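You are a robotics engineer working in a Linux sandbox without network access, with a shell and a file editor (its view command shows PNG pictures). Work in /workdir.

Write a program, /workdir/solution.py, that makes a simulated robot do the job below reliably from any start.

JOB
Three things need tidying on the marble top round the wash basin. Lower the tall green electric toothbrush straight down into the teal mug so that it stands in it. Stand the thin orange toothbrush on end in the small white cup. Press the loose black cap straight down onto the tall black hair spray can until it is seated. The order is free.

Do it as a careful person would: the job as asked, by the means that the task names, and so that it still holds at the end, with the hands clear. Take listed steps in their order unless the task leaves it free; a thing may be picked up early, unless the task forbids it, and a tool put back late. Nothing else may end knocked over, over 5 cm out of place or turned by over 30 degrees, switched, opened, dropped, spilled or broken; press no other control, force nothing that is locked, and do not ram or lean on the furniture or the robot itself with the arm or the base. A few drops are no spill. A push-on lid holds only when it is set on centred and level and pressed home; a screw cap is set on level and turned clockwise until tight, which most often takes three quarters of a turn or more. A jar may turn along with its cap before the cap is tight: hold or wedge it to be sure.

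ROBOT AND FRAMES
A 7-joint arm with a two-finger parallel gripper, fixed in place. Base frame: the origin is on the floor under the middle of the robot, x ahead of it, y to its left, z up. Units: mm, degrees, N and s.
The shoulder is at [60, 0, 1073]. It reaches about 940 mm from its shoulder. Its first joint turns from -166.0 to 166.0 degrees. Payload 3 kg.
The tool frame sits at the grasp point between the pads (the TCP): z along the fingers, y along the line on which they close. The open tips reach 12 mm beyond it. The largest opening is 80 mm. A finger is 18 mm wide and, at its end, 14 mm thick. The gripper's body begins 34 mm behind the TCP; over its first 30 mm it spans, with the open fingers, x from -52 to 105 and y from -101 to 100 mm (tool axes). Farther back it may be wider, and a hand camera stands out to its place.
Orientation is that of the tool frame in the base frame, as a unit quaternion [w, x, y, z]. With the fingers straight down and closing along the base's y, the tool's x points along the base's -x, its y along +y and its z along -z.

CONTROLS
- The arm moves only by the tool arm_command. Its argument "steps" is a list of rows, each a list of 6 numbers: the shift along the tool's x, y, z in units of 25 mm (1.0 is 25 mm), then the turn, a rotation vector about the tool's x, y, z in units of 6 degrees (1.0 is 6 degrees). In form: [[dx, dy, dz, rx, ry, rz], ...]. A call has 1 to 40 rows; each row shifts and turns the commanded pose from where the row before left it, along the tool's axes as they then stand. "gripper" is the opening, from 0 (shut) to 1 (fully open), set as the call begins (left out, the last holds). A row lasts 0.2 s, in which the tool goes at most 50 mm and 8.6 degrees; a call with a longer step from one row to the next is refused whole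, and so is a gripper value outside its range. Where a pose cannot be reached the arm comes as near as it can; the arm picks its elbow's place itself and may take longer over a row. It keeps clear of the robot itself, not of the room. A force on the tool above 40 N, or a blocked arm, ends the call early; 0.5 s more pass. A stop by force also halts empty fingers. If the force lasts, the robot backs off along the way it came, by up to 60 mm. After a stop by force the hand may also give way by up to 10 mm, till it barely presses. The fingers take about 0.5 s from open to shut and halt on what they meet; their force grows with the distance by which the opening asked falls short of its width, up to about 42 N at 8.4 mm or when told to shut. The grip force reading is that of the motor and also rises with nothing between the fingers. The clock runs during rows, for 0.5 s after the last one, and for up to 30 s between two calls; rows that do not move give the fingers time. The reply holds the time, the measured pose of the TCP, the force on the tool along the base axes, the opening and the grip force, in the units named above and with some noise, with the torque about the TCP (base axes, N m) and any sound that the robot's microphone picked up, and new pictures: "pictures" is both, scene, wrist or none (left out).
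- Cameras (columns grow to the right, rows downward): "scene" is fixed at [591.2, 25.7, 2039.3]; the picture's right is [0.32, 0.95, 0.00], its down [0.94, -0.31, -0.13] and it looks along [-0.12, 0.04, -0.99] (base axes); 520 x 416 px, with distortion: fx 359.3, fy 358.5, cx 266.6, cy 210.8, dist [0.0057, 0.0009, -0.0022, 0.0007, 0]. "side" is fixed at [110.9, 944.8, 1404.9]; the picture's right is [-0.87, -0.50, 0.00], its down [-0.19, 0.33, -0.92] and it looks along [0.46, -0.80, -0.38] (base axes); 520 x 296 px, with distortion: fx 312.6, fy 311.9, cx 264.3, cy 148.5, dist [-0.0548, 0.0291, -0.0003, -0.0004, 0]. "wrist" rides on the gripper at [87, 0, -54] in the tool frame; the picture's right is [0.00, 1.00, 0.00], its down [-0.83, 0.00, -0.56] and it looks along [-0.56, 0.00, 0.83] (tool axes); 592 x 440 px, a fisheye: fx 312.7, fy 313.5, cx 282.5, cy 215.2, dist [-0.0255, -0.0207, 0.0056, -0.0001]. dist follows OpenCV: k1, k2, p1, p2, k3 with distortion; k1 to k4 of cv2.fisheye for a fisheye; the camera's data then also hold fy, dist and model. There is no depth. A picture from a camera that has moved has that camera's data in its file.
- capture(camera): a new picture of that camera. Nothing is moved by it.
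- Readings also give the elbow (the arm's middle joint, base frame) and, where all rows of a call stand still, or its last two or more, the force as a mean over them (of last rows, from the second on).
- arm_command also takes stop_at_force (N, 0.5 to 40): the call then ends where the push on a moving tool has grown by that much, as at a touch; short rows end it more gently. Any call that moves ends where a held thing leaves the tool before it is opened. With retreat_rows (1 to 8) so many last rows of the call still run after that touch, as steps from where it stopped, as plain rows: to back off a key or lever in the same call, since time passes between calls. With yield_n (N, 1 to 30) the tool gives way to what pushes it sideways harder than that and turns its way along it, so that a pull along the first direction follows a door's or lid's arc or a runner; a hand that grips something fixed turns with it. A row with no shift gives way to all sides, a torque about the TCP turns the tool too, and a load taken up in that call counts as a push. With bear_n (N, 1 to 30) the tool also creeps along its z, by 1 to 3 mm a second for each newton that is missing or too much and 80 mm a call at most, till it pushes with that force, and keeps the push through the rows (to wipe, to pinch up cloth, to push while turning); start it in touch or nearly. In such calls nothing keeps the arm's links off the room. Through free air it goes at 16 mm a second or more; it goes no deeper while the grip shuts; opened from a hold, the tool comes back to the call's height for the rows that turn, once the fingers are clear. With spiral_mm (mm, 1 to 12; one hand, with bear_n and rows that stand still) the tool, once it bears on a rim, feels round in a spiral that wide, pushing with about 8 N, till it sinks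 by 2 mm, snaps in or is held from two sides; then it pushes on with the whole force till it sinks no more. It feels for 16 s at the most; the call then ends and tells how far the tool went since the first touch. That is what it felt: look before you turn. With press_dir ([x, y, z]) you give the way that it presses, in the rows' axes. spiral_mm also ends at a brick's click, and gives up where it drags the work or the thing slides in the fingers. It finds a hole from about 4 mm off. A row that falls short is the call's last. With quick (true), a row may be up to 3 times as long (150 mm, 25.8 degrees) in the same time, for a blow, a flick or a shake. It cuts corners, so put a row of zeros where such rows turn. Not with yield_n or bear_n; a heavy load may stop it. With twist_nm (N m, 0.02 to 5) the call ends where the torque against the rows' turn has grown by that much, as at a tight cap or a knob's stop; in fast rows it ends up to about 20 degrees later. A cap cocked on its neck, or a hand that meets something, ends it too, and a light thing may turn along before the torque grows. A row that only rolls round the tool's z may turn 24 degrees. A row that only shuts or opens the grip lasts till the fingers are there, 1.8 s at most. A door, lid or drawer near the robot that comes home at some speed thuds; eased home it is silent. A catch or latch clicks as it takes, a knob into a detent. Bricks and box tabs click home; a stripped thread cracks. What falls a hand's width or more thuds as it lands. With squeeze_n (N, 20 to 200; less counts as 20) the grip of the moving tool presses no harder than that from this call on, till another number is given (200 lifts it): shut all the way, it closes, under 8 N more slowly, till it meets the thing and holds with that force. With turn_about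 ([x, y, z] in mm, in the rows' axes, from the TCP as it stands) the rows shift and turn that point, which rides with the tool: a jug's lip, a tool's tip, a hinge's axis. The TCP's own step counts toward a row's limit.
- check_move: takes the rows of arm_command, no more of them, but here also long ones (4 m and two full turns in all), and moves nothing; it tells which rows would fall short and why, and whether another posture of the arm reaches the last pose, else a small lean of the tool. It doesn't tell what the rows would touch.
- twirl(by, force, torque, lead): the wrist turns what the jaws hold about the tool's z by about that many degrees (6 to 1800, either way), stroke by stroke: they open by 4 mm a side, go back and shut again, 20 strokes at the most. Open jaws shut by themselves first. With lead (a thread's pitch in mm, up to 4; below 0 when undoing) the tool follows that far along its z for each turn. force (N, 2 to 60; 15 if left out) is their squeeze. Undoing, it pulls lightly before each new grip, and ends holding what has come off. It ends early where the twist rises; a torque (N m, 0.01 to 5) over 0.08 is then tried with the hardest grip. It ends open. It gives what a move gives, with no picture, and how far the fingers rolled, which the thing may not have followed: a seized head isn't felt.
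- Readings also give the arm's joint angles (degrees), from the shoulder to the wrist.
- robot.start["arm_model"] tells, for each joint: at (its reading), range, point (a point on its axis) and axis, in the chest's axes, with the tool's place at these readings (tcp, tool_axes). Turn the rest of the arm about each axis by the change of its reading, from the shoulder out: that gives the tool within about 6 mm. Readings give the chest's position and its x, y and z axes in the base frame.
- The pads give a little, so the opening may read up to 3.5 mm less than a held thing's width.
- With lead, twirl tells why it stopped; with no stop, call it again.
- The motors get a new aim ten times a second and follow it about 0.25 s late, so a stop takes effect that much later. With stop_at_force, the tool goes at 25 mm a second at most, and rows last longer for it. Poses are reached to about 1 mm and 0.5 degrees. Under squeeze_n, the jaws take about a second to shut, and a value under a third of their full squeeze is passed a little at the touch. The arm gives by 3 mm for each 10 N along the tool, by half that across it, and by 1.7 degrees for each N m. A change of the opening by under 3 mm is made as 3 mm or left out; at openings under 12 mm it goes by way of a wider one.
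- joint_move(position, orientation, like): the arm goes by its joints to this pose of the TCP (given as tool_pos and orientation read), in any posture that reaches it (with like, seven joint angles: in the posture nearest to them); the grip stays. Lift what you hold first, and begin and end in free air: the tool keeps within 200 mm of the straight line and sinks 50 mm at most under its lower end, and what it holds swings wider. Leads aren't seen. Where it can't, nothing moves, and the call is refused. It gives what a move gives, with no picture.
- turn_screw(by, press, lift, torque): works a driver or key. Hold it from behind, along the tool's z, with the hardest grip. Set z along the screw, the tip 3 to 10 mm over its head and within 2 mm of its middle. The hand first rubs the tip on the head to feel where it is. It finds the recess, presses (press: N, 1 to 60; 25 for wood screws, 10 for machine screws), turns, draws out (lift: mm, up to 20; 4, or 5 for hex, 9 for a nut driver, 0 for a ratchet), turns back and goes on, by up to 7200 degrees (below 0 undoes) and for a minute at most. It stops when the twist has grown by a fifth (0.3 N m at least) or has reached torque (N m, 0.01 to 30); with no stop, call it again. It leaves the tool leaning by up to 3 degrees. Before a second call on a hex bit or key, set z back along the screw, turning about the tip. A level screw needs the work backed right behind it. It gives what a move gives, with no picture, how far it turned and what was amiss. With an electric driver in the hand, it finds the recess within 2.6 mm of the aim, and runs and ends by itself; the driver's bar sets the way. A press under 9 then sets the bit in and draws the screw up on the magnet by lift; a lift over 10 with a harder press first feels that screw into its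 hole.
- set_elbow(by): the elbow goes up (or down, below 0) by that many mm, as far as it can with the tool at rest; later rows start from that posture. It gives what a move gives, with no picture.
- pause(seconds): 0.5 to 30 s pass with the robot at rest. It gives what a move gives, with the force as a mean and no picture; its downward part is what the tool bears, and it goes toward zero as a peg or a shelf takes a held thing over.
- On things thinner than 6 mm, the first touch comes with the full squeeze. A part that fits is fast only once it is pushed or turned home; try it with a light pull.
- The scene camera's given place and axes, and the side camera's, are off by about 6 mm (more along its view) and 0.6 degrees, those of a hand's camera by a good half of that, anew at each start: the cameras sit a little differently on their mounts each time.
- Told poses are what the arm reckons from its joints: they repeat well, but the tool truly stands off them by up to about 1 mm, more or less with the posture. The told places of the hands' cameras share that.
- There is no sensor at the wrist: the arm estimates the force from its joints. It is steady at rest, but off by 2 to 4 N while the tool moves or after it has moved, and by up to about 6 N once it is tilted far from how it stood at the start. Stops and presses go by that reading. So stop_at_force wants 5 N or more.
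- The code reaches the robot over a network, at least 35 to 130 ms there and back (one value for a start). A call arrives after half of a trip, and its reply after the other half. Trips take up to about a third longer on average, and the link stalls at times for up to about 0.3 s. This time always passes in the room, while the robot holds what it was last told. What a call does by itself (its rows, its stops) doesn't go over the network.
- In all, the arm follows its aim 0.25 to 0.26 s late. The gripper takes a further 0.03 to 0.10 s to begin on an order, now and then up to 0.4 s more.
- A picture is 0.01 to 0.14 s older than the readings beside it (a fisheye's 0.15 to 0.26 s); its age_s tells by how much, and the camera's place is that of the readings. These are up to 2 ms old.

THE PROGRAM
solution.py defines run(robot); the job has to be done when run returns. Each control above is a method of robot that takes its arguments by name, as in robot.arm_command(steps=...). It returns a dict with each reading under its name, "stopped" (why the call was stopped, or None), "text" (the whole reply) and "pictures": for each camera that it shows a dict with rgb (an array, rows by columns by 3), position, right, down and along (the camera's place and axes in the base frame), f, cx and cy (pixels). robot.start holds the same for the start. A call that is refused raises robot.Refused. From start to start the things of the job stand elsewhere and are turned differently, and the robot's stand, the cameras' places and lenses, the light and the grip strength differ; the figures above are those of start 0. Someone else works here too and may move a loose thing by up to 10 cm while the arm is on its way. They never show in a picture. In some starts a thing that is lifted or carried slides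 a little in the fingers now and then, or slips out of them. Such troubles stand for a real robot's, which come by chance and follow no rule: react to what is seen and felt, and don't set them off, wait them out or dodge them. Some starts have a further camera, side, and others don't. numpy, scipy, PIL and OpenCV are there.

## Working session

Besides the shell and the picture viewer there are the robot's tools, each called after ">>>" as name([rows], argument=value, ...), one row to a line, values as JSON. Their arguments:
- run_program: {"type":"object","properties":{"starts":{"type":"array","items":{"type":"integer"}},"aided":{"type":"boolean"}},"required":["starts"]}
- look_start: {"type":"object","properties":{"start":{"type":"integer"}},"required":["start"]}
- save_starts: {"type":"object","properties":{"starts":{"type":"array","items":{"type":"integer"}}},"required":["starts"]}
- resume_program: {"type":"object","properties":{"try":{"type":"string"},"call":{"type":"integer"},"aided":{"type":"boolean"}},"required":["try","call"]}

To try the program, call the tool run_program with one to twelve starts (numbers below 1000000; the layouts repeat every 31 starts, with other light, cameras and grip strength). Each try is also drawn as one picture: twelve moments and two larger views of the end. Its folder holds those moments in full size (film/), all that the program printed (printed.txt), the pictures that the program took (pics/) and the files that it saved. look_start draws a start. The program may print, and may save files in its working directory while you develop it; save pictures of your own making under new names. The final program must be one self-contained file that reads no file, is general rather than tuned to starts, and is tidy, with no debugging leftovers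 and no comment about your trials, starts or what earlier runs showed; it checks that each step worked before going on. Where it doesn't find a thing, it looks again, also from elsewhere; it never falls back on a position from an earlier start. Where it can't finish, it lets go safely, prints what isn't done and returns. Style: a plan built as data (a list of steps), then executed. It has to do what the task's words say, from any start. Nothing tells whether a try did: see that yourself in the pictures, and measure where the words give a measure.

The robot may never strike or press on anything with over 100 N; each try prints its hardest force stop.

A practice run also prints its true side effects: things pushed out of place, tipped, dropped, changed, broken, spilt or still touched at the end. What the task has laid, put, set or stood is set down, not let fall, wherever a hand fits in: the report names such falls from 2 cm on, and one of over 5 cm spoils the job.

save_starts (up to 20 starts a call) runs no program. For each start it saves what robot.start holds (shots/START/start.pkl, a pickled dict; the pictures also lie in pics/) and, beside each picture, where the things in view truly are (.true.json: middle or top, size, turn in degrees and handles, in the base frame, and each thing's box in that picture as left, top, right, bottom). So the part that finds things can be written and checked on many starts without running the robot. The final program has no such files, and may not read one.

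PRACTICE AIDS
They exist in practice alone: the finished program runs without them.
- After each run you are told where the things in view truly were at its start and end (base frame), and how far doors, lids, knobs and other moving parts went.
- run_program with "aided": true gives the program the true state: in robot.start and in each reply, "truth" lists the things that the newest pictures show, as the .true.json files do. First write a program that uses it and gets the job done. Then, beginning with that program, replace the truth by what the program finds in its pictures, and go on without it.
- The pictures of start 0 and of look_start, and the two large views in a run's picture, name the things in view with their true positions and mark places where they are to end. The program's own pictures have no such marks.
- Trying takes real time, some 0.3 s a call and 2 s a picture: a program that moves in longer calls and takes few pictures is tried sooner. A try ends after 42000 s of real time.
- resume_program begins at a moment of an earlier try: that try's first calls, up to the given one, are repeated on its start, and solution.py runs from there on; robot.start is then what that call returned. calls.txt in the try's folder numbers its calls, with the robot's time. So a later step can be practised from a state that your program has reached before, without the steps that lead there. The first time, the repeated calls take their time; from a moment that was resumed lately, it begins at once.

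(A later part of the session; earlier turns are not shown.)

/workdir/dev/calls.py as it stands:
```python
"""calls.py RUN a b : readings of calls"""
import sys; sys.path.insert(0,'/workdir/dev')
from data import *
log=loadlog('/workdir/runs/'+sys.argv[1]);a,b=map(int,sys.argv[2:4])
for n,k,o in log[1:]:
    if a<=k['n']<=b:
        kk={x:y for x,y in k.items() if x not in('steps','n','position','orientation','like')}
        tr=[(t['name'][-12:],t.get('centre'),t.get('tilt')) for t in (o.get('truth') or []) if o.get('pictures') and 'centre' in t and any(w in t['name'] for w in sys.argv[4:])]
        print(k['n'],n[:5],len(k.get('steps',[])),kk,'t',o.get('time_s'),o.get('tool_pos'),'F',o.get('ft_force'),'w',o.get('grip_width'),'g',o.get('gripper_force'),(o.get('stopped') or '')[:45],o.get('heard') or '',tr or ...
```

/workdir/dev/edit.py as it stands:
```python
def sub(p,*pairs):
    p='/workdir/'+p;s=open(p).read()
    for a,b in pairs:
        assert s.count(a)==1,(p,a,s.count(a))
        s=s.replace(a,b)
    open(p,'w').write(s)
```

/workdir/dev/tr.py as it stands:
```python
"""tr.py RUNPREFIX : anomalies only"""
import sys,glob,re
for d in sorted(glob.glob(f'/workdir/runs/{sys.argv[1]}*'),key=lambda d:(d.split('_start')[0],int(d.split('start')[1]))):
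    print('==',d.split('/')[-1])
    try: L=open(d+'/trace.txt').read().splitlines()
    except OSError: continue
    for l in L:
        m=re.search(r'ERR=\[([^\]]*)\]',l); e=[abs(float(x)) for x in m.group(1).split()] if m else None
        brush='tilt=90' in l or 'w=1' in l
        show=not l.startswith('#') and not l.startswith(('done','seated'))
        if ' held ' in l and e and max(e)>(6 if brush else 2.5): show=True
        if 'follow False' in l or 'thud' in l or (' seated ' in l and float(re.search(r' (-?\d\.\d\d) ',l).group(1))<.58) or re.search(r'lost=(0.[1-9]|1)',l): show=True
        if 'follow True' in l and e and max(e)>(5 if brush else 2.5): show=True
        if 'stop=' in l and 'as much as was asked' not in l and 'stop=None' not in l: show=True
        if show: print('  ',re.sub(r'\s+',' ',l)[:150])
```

```bash
cd /workdir && export OMP_NUM_THREADS=1 OPENBLAS_NUM_THREADS=1
python3 dev/tr.py 017 | awk '!s[$0]++' | cut -c1-175 | head -90
```

```text
== 017_start8
   #28 follow True toothbrush c=[560.6 566.3 989. ] tilt=0 b=0 ERR=[ 0.6 -2.7 0. ] truetilt=0 [0.65 0.59]
   #102 held s=108.0 slant=80.2 w=12.2 lost=0.12/3039 toothbrush c=[ 563.7 431.8 1093.9] tilt=0 b=-88 ERR=[ 2.7 -0.2 2.9] truetilt=90
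   #104 held s=108.0 slant=80.2 w=12.2 lost=0.13/3039 toothbrush c=[ 630.5 525.7 1088.9] tilt=0 b=-88 ERR=[ 2.5 -0.3 2.9] truetilt=90
   #106 held s=108.0 slant=80.2 w=12.2 lost=0.13/3039 toothbrush c=[ 630.7 526.2 1050.5] tilt=0 b=-88 ERR=[ 2.7 -0.8 3.5] truetilt=90
   #128 follow True cap c=[ 630.4 -205.8 900. ] tilt=0 b=0 ERR=[ 0.4 -2.8 0. ] truetilt=0 [0.8 0.52]
   #130 follow True cap c=[ 630.4 -205.8 900. ] tilt=0 b=0 ERR=[ 0.4 -2.8 0. ] truetilt=0 [0.76 0.35]
   #132 follow True cap c=[ 630.4 -205.8 900. ] tilt=0 b=0 ERR=[ 0.4 -2.8 0. ] truetilt=0 [0.42 0.73]
   #140 follow True can c=[ 671.2 -125.7 979. ] tilt=0 b=0 ERR=[ 0.2 -2.7 0. ] truetilt=0 [0.48 0.82]
   #142 follow True can c=[ 671.2 -125.7 979. ] tilt=0 b=0 ERR=[ 0.2 -2.7 0. ] truetilt=0 [-0.04 0.1 ]
   #144 follow True can c=[ 671.2 -125.7 979. ] tilt=0 b=0 ERR=[ 0.2 -2.7 0. ] truetilt=0 [-0.05 0.1 ]
== 017_start15
   #36 held s=121.7 slant=79.6 w=25.5 lost=0.03/3151 toothbrush c=[ 679.6 497.2 1094.5] tilt=0 b=-134 ERR=[-0.4 1.2 5.5] truetilt=1
== 017_start18
   #138 seated black cap 0.00 cap c=[ 723.9 -298.8 1070. ] tilt=0 b=0 ERR=[-0.1 0.2 0. ] truetilt=0
== 017_start19
   #30 held s=122.0 slant=80.0 w=8.0 lost=0.07/3884 toothbrush c=[ 521.4 505.6 1058.7] tilt=0 b=124 ERR=[ 0.4 1.6 28.7] truetilt=0
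   stand the electric toothbrush in the mug: the electric toothbrush has shifted in the fingers
   #31 held s=122.0 slant=80.0 w=8.0 lost=0.08/3884 toothbrush c=[ 521.4 505.6 1058.7] tilt=0 b=154 ERR=[ 0.4 1.6 28.7] truetilt=0
    #153 REFUSED joint_move it found no way there; nothing moved
    #156 REFUSED joint_move it found no way there; nothing moved
    #157 REFUSED joint_move it found no way there; nothing moved
   press the cap onto the spray can: a joint move was refused (it found no way there; nothing moved)
   #170 joint_move stop=the held thing left the tool; the commanded pose is now the measured one heard=None F=[4.0, -0.7, 2.0] at [582.1, -146.4, 1029.0]
   press the cap onto the spray can: the arm was stopped on its way (the held thing left the tool; the commanded pose is now the measured one)
   press the cap onto the spray can: the black cap slipped out of the fingers
   skipping a view: no free way for the arm
    #187 REFUSED joint_move it found no way there; nothing moved
    #190 REFUSED joint_move it found no way there; nothing moved
    #193 REFUSED joint_move it found no way there; nothing moved
   press the cap onto the spray can: something is in the hand's way
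   NOT done: press the cap onto the spray can
== 017_start20
== 017_start21
== 017_start22
   #64 follow False toothbrush c=[682.5 506.9 885. ] tilt=90 b=-47 ERR=[ 5.5 -48.1 -4. ] truetilt=0 [-0.01 1. ]
   stand the orange toothbrush in the cup: the orange toothbrush is no longer where it was
   #118 arm_command stop=stopped in row 6: the held thing left the tool; the commanded pose is now the measured one heard=thud F=[-2.2, 2.5, 1.1] at [545
   stand the orange toothbrush in the cup: something is in the hand's way
   stand the orange toothbrush in the cup: the orange toothbrush slipped out of the fingers
   #136 follow True toothbrush c=[482.3 582.5 885. ] tilt=90 b=-2 ERR=[31.3 0.5 4. ] truetilt=180 [0.49 1. ]
   #138 follow True toothbrush c=[482.1 582.6 885. ] tilt=90 b=-2 ERR=[31.1 0.6 4. ] truetilt=180 [0.46 0.94]
   #140 follow True toothbrush c=[482.1 582.7 885. ] tilt=90 b=-2 ERR=[31.1 0.7 4. ] truetilt=180 [0.5 0.68]
   #144 held s=95.5 slant=80.2 w=12.1 lost=0.00/5402 toothbrush c=[481.5 582.1 955.3] tilt=90 b=-2 ERR=[30.5 -0.9 4.3] truetilt=180
   #149 held s=95.5 slant=80.2 w=11.9 lost=0.07/5402 toothbrush c=[ 531.6 536.7 1094.2] tilt=0 b=121 ERR=[-5.4 -0.3 32.2] truetilt=88
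   #151 held s=95.5 slant=80.2 w=11.9 lost=0.06/5402 toothbrush c=[ 582.6 642.1 1088.7] tilt=0 b=-36 ERR=[-5.4 0.1 31.7] truetilt=88
   #153 held s=95.5 slant=80.2 w=11.9 lost=0.08/5402 toothbrush c=[ 583.6 642.5 1050. ] tilt=0 b=-38 ERR=[-5.4 0.5 32. ] truetilt=88
== 017_start23
   #32 held s=121.8 slant=79.8 w=7.0 lost=0.11/4730 toothbrush c=[ 558.6 510.1 1059.1] tilt=0 b=72 ERR=[ 3.6 -0.9 64.1] truetilt=1
   #33 held s=121.8 slant=79.8 w=7.0 lost=0.11/4730 toothbrush c=[ 558.6 510.1 1059.1] tilt=0 b=72 ERR=[ 3.6 -0.9 64.1] truetilt=1
   #40 joint_move stop=None heard=thud, thud F=[-0.6, -0.6, -1.5] at [558.7, 431.2, 1206.6] w=80.1
   stand the electric toothbrush in the mug: there is no room to grasp the electric toothbrush
   #162 follow False toothbrush c=[592.9 604.7 885. ] tilt=90 b=-174 ERR=[-72.1 4.7 -4. ] truetilt=0 [-0.04 0.67]
   stand the orange toothbrush in the cup: there is no room to grasp the orange toothbrush
   NOT done: stand the electric toothbrush in the mug
   NOT done: stand the orange toothbrush in the cup
```

```bash
cd /workdir && export OMP_NUM_THREADS=1 OPENBLAS_NUM_THREADS=1 && python3 dev/calls.py 017_start23 28 46 electric | cut -c1-240; python3 dev/calls.py 017_start19 26 38 electric | cut -c1-240;  python3 dev/calls.py 017_start19 148 174 cap | sed "s/('[a-z ]*flip cap[^)]*),*//g; s/('r bottle cap[^)]*),*//g" | cut -c1-200; python3 dev/show.py 017_start23 28-45 017_start22 136-144
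```

```text
28 arm_c 2 {'pictures': 'wrist'} t 60.5 [557.1, 510.7, 1001.8] F [0.5, -0.5, -0.8] w 64.1 g 0.1   [('c toothbrush', [557.0, 510.0, 989.0], 0)]
29 arm_c 5 {'gripper': 0.0, 'squeeze_n': 200} t 62.4 [557.1, 510.7, 1001.8] F [0.2, -0.9, -0.8] w 26.0 g 30.4   
30 arm_c 2 {'pictures': 'wrist'} t 63.4 [557.1, 510.7, 1001.8] F [0.3, -0.7, -0.9] w 26.0 g 30.2   [('c toothbrush', [557.0, 511.0, 989.0], 0)]
31 arm_c 10 {} t 65.9 [557.8, 510.3, 1072.0] F [1.1, -1.9, -2.2] w 7.0 g 29.9   
32 arm_c 2 {'pictures': 'wrist'} t 66.9 [557.7, 510.3, 1071.9] F [1.1, -2.0, -2.2] w 7.0 g 29.9   [('c toothbrush', [555.0, 511.0, 995.0], 1), ('brush button', [568.0, 522.0, 986.0], None)]
33 arm_c 2 {'pictures': 'wrist'} t 67.8 [557.7, 510.3, 1071.9] F [1.1, -1.7, -2.1] w 7.0 g 30.2   [('c toothbrush', [555.0, 511.0, 995.0], 1), ('brush button', [568.0, 522.0, 986.0], None)]
34 joint 0 {} t 68.7 [557.8, 511.5, 1071.8] F [1.4, -1.4, -1.7] w 7.0 g 29.9   
35 arm_c 33 {'stop_at_force': 6} t 70.3 [557.7, 511.5, 1065.6] F [1.4, -1.0, 0.0] w 7.0 g 30.3 stopped in row 5: the force on the tool chang  
36 arm_c 5 {'gripper': 0.8} t 72.2 [557.8, 511.4, 1065.3] F [1.5, -1.1, -1.0] w 64.1 g 0.0   
37 arm_c 10 {} t 74.8 [490.0, 525.8, 1077.5] F [2.3, -2.7, -1.4] w 64.1 g 0.0   
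38 joint 0 {} t 75.8 [490.5, 526.1, 1165.3] F [1.7, -1.7, -2.6] w 64.1 g 0.1   
39 arm_c 5 {'gripper': 1.0} t 77.5 [490.3, 525.8, 1165.0] F [0.7, -1.9, -3.2] w 80.1 g 0.0   
40 joint 0 {} t 79.3 [558.7, 431.2, 1206.6] F [-0.6, -0.6, -1.5] w 80.1 g 0.1  thud, thud 
41 joint 0 {} t 81.0 [575.4, 406.3, 1180.4] F [-0.3, -0.5, -2.5] w 80.1 g 0.0   
42 arm_c 2 {'pictures': 'wrist'} t 82.0 [575.3, 406.1, 1180.4] F [-0.4, -0.5, -2.5] w 80.1 g 0.1   [('c toothbrush', [525.0, 130.0, 775.0], 88)]
43 joint 0 {} t 83.7 [584.2, 389.8, 1200.9] F [0.5, -2.8, -0.4] w 80.1 g 0.0   
44 joint 0 {} t 85.4 [587.5, 370.8, 1214.8] F [0.1, -0.2, -0.9] w 80.1 g 0.0   
45 joint 0 {} t 87.1 [582.6, 354.5, 1213.9] F [0.7, -0.6, -1.2] w 80.1 g 0.0   
46 joint 0 {} t 88.8 [566.5, 345.1, 1198.3] F [0.9, -0.8, -0.7] w 80.1 g 0.1   
26 arm_c 2 {'pictures': 'wrist'} t 61.0 [521.5, 504.6, 1002.0] F [1.2, -0.6, 3.2] w 64.0 g 0.0   [('c toothbrush', [521.0, 505.0, 989.0], 0), ('brush button', [536.0, 511.0, 980.0], None)]
27 arm_c 5 {'gripper': 0.0, 'squeeze_n': 200} t 63.2 [521.4, 504.6, 1002.0] F [1.0, -0.6, 3.2] w 26.0 g 32.2   
28 arm_c 2 {'pictures': 'wrist'} t 64.2 [521.4, 504.6, 1002.0] F [0.8, -0.5, 3.2] w 26.0 g 31.6   [('c toothbrush', [521.0, 505.0, 989.0], 0), ('brush button', [536.0, 511.0, 980.0], None)]
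29 arm_c 10 {} t 66.8 [521.6, 504.7, 1071.8] F [0.3, 1.4, 1.2] w 8.0 g 32.4   
30 arm_c 2 {'pictures': 'wrist'} t 67.8 [521.7, 504.7, 1071.7] F [0.3, 1.2, 1.4] w 8.0 g 32.1   [('c toothbrush', [521.0, 504.0, 1030.0], 0), ('brush button', [536.0, 510.0, 1021.0], None)]
31 arm_c 2 {'pictures': 'wrist'} t 68.9 [521.7, 504.7, 1071.7] F [0.4, 1.3, 1.3] w 8.0 g 32.6   [('c toothbrush', [521.0, 504.0, 1030.0], 0), ('brush button', [536.0, 510.0, 1021.0], None)]
32 joint 0 {} t 69.8 [521.7, 504.7, 1071.7] F [0.1, 1.3, 1.1] w 8.0 g 32.2   
33 arm_c 33 {'stop_at_force': 6} t 74.2 [522.4, 505.0, 1030.8] F [-0.2, -1.0, 4.4] w 8.0 g 31.4 stopped in row 19: the force on the tool chan  
34 arm_c 5 {'gripper': 0.8} t 76.2 [522.4, 505.0, 1030.8] F [0.0, -1.2, 4.3] w 64.4 g 0.0   
35 arm_c 10 {} t 78.9 [543.6, 438.8, 1043.2] F [0.2, 0.4, 2.6] w 64.4 g 0.0   
36 joint 0 {} t 80.0 [543.9, 439.2, 1165.9] F [2.2, 1.1, 1.3] w 64.4 g 0.0   
37 arm_c 5 {'gripper': 1.0} t 81.8 [544.0, 439.2, 1165.8] F [1.8, 0.8, 1.6] w 80.0 g 0.1   
38 joint 0 {} t 83.6 [500.1, 439.2, 1199.2] F [1.0, 1.6, 1.9] w 80.0 g 0.1   
148 joint 0 {} t 298.0 [487.2, 344.8, 1230.5] F [1.8, 3.2, 3.8] w 79.6 g 0.1   
149 joint 0 {} t 299.8 [534.4, 291.0, 1065.1] F [1.6, 2.7, 2.9] w 79.6 g 0.2   
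150 joint 0 {} t 301.7 [553.1, 196.7, 1008.3] F [3.3, 1.3, 2.5] w 79.6 g 0.0   
151 joint 0 {} t 303.5 [552.5, 128.0, 1066.9] F [2.0, 1.9, 0.3] w 79.6 g 0.0   
152 joint 0 {} t 305.3 [509.9, 117.9, 1196.8] F [1.6, 1.2, 1.3] w 79.6 g 0.0   
154 joint 0 {} t 306.5 [481.3, 128.7, 1246.4] F [1.5, 0.2, 2.0] w 79.6 g 0.1   
155 joint 0 {} t 307.8 [444.1, 141.4, 1294.3] F [2.9, -0.4, 1.7] w 79.6 g 0.0   
158 arm_c 5 {'gripper': 0.975} t 310.2 [444.2, 141.4, 1294.5] F [2.6, -0.2, 2.3] w 79.6 g 0.0   
159 joint 0 {} t 311.8 [561.0, -3.7, 1129.3] F [-0.3, 1.6, 1.8] w 79.6 g 0.0   
160 joint 0 {} t 313.3 [560.7, -109.2, 984.2] F [3.0, 0.1, 2.4] w 79.6 g 0.0   
161 arm_c 2 {'pictures': 'wrist'} t 314.3 [560.8, -108.7, 984.2] F [2.7, 0.6, 2.3] w 79.6 g 0.0   [('pray can cap', [580.0, -145.0, 900.0], 0),   ]
162 arm_c 12 {'stop_at_force': 8} t 317.4 [573.9, -130.9, 936.0] F [2.8, 0.8, 2.7] w 79.6 g 0.1   
163 arm_c 2 {'pictures': 'wrist'} t 318.5 [573.9, -130.9, 936.0] F [2.9, 0.8, 2.5] w 79.6 g 0.0   [('pray can cap', [580.0, -145.0, 900.0], 0),   ]
164 arm_c 9 {'stop_at_force': 8} t 321.0 [581.4, -146.1, 904.7] F [1.3, 1.0, 1.7] w 79.6 g 0.1   
165 arm_c 2 {'pictures': 'wrist'} t 322.0 [581.4, -145.9, 904.8] F [1.0, 1.0, 1.6] w 79.6 g 0.1   [('pray can cap', [580.0, -145.0, 900.0], 0),   ]
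166 arm_c 5 {'gripper': 0.0, 'squeeze_n': 20} t 324.9 [581.4, -146.0, 904.9] F [1.5, 2.3, 1.1] w 41.8 g 18.2   
167 arm_c 2 {'pictures': 'wrist'} t 325.9 [581.4, -146.0, 904.9] F [1.7, 2.1, 1.0] w 41.8 g 17.6   [('pray can cap', [581.0, -145.0, 900.0], 0),   ]
168 arm_c 10 {} t 328.6 [581.9, -145.6, 975.3] F [1.0, 1.1, -1.1] w 41.8 g 17.7   
169 arm_c 2 {'pictures': 'wrist'} t 329.6 [581.9, -145.7, 975.2] F [1.1, 1.2, -1.0] w 41.8 g 17.7   [('pray can cap', [581.0, -145.0, 970.0], 0),   ]
170 joint 0 {} t 331.2 [582.1, -146.4, 1029.0] F [4.0, -0.7, 2.0] w 24.4 g 0.1 the held thing left the tool; the commanded p  
171 arm_c 2 {'pictures': 'wrist'} t 332.2 [582.1, -146.4, 1028.9] F [3.6, 1.3, 3.9] w 0.0 g 1.5   [ ('pray can cap', [567.0, -151.0, 900.0], 180),  ]
172 joint 0 {} t 333.5 [582.2, -146.4, 1134.6] F [2.6, 0.2, 3.0] w 0.0 g 2.0   
173 arm_c 5 {'gripper': 1.0} t 335.6 [582.2, -146.5, 1134.5] F [3.0, 1.0, 2.3] w 79.6 g 0.0   
174 joint 0 {} t 341.8 [581.5, -145.9, 1264.9] F [2.3, -0.3, 1.4] w 79.6 g 0.0   
017_start23 [28, 30, 32, 33, 42]
017_start22 [136, 138, 140, 142, 144]
```

View /workdir/tmp/a.png

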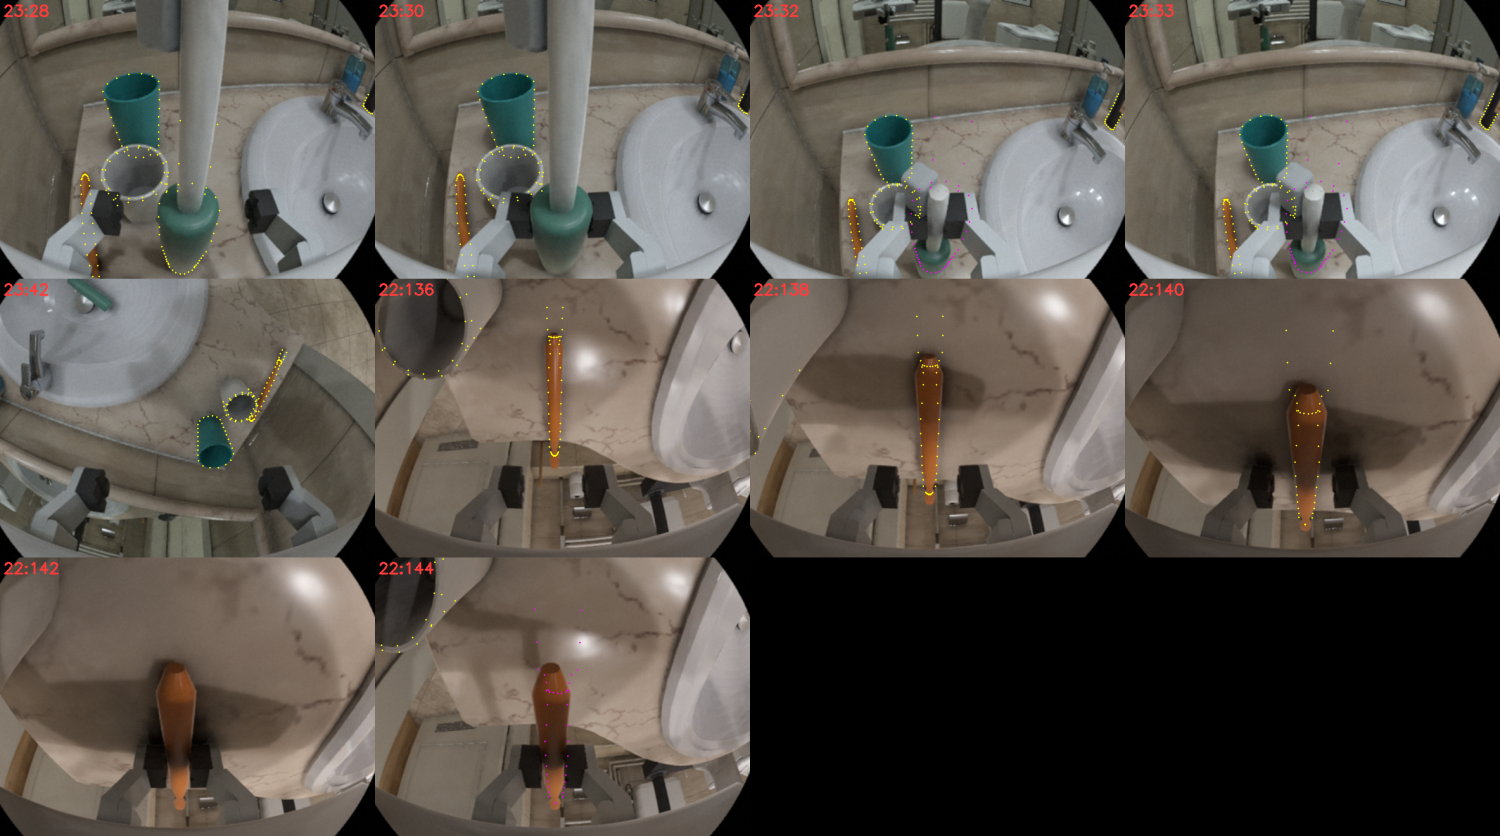

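```bash
cd /workdir; ls; wc -l src/*.py; ls runs 2>/dev/null | tail -30
```

```text
build.sh
dev
pics
runs
shots
solution.py
src
start0
tmp
  199 src/10_base.py
  107 src/20_camera.py
  114 src/25_room.py
  145 src/30_vision.py
  149 src/35_tracker.py
   56 src/40_chain.py
   91 src/45_space.py
  237 src/50_planner.py
   62 src/60_arm.py
  390 src/70_skills.py
 1550 total
012_start0
012_start1
012_start2
012_start3
013_start10
013_start11
013_start4
013_start5
013_start6
013_start7
013_start8
013_start9
014_start11
014_start12
014_start13
014_start14
014_start15
014_start16
014_start17
014_start8
015_start11
016_start11
017_start15
017_start18
017_start19
017_start20
017_start21
017_start22
017_start23
017_start8
```

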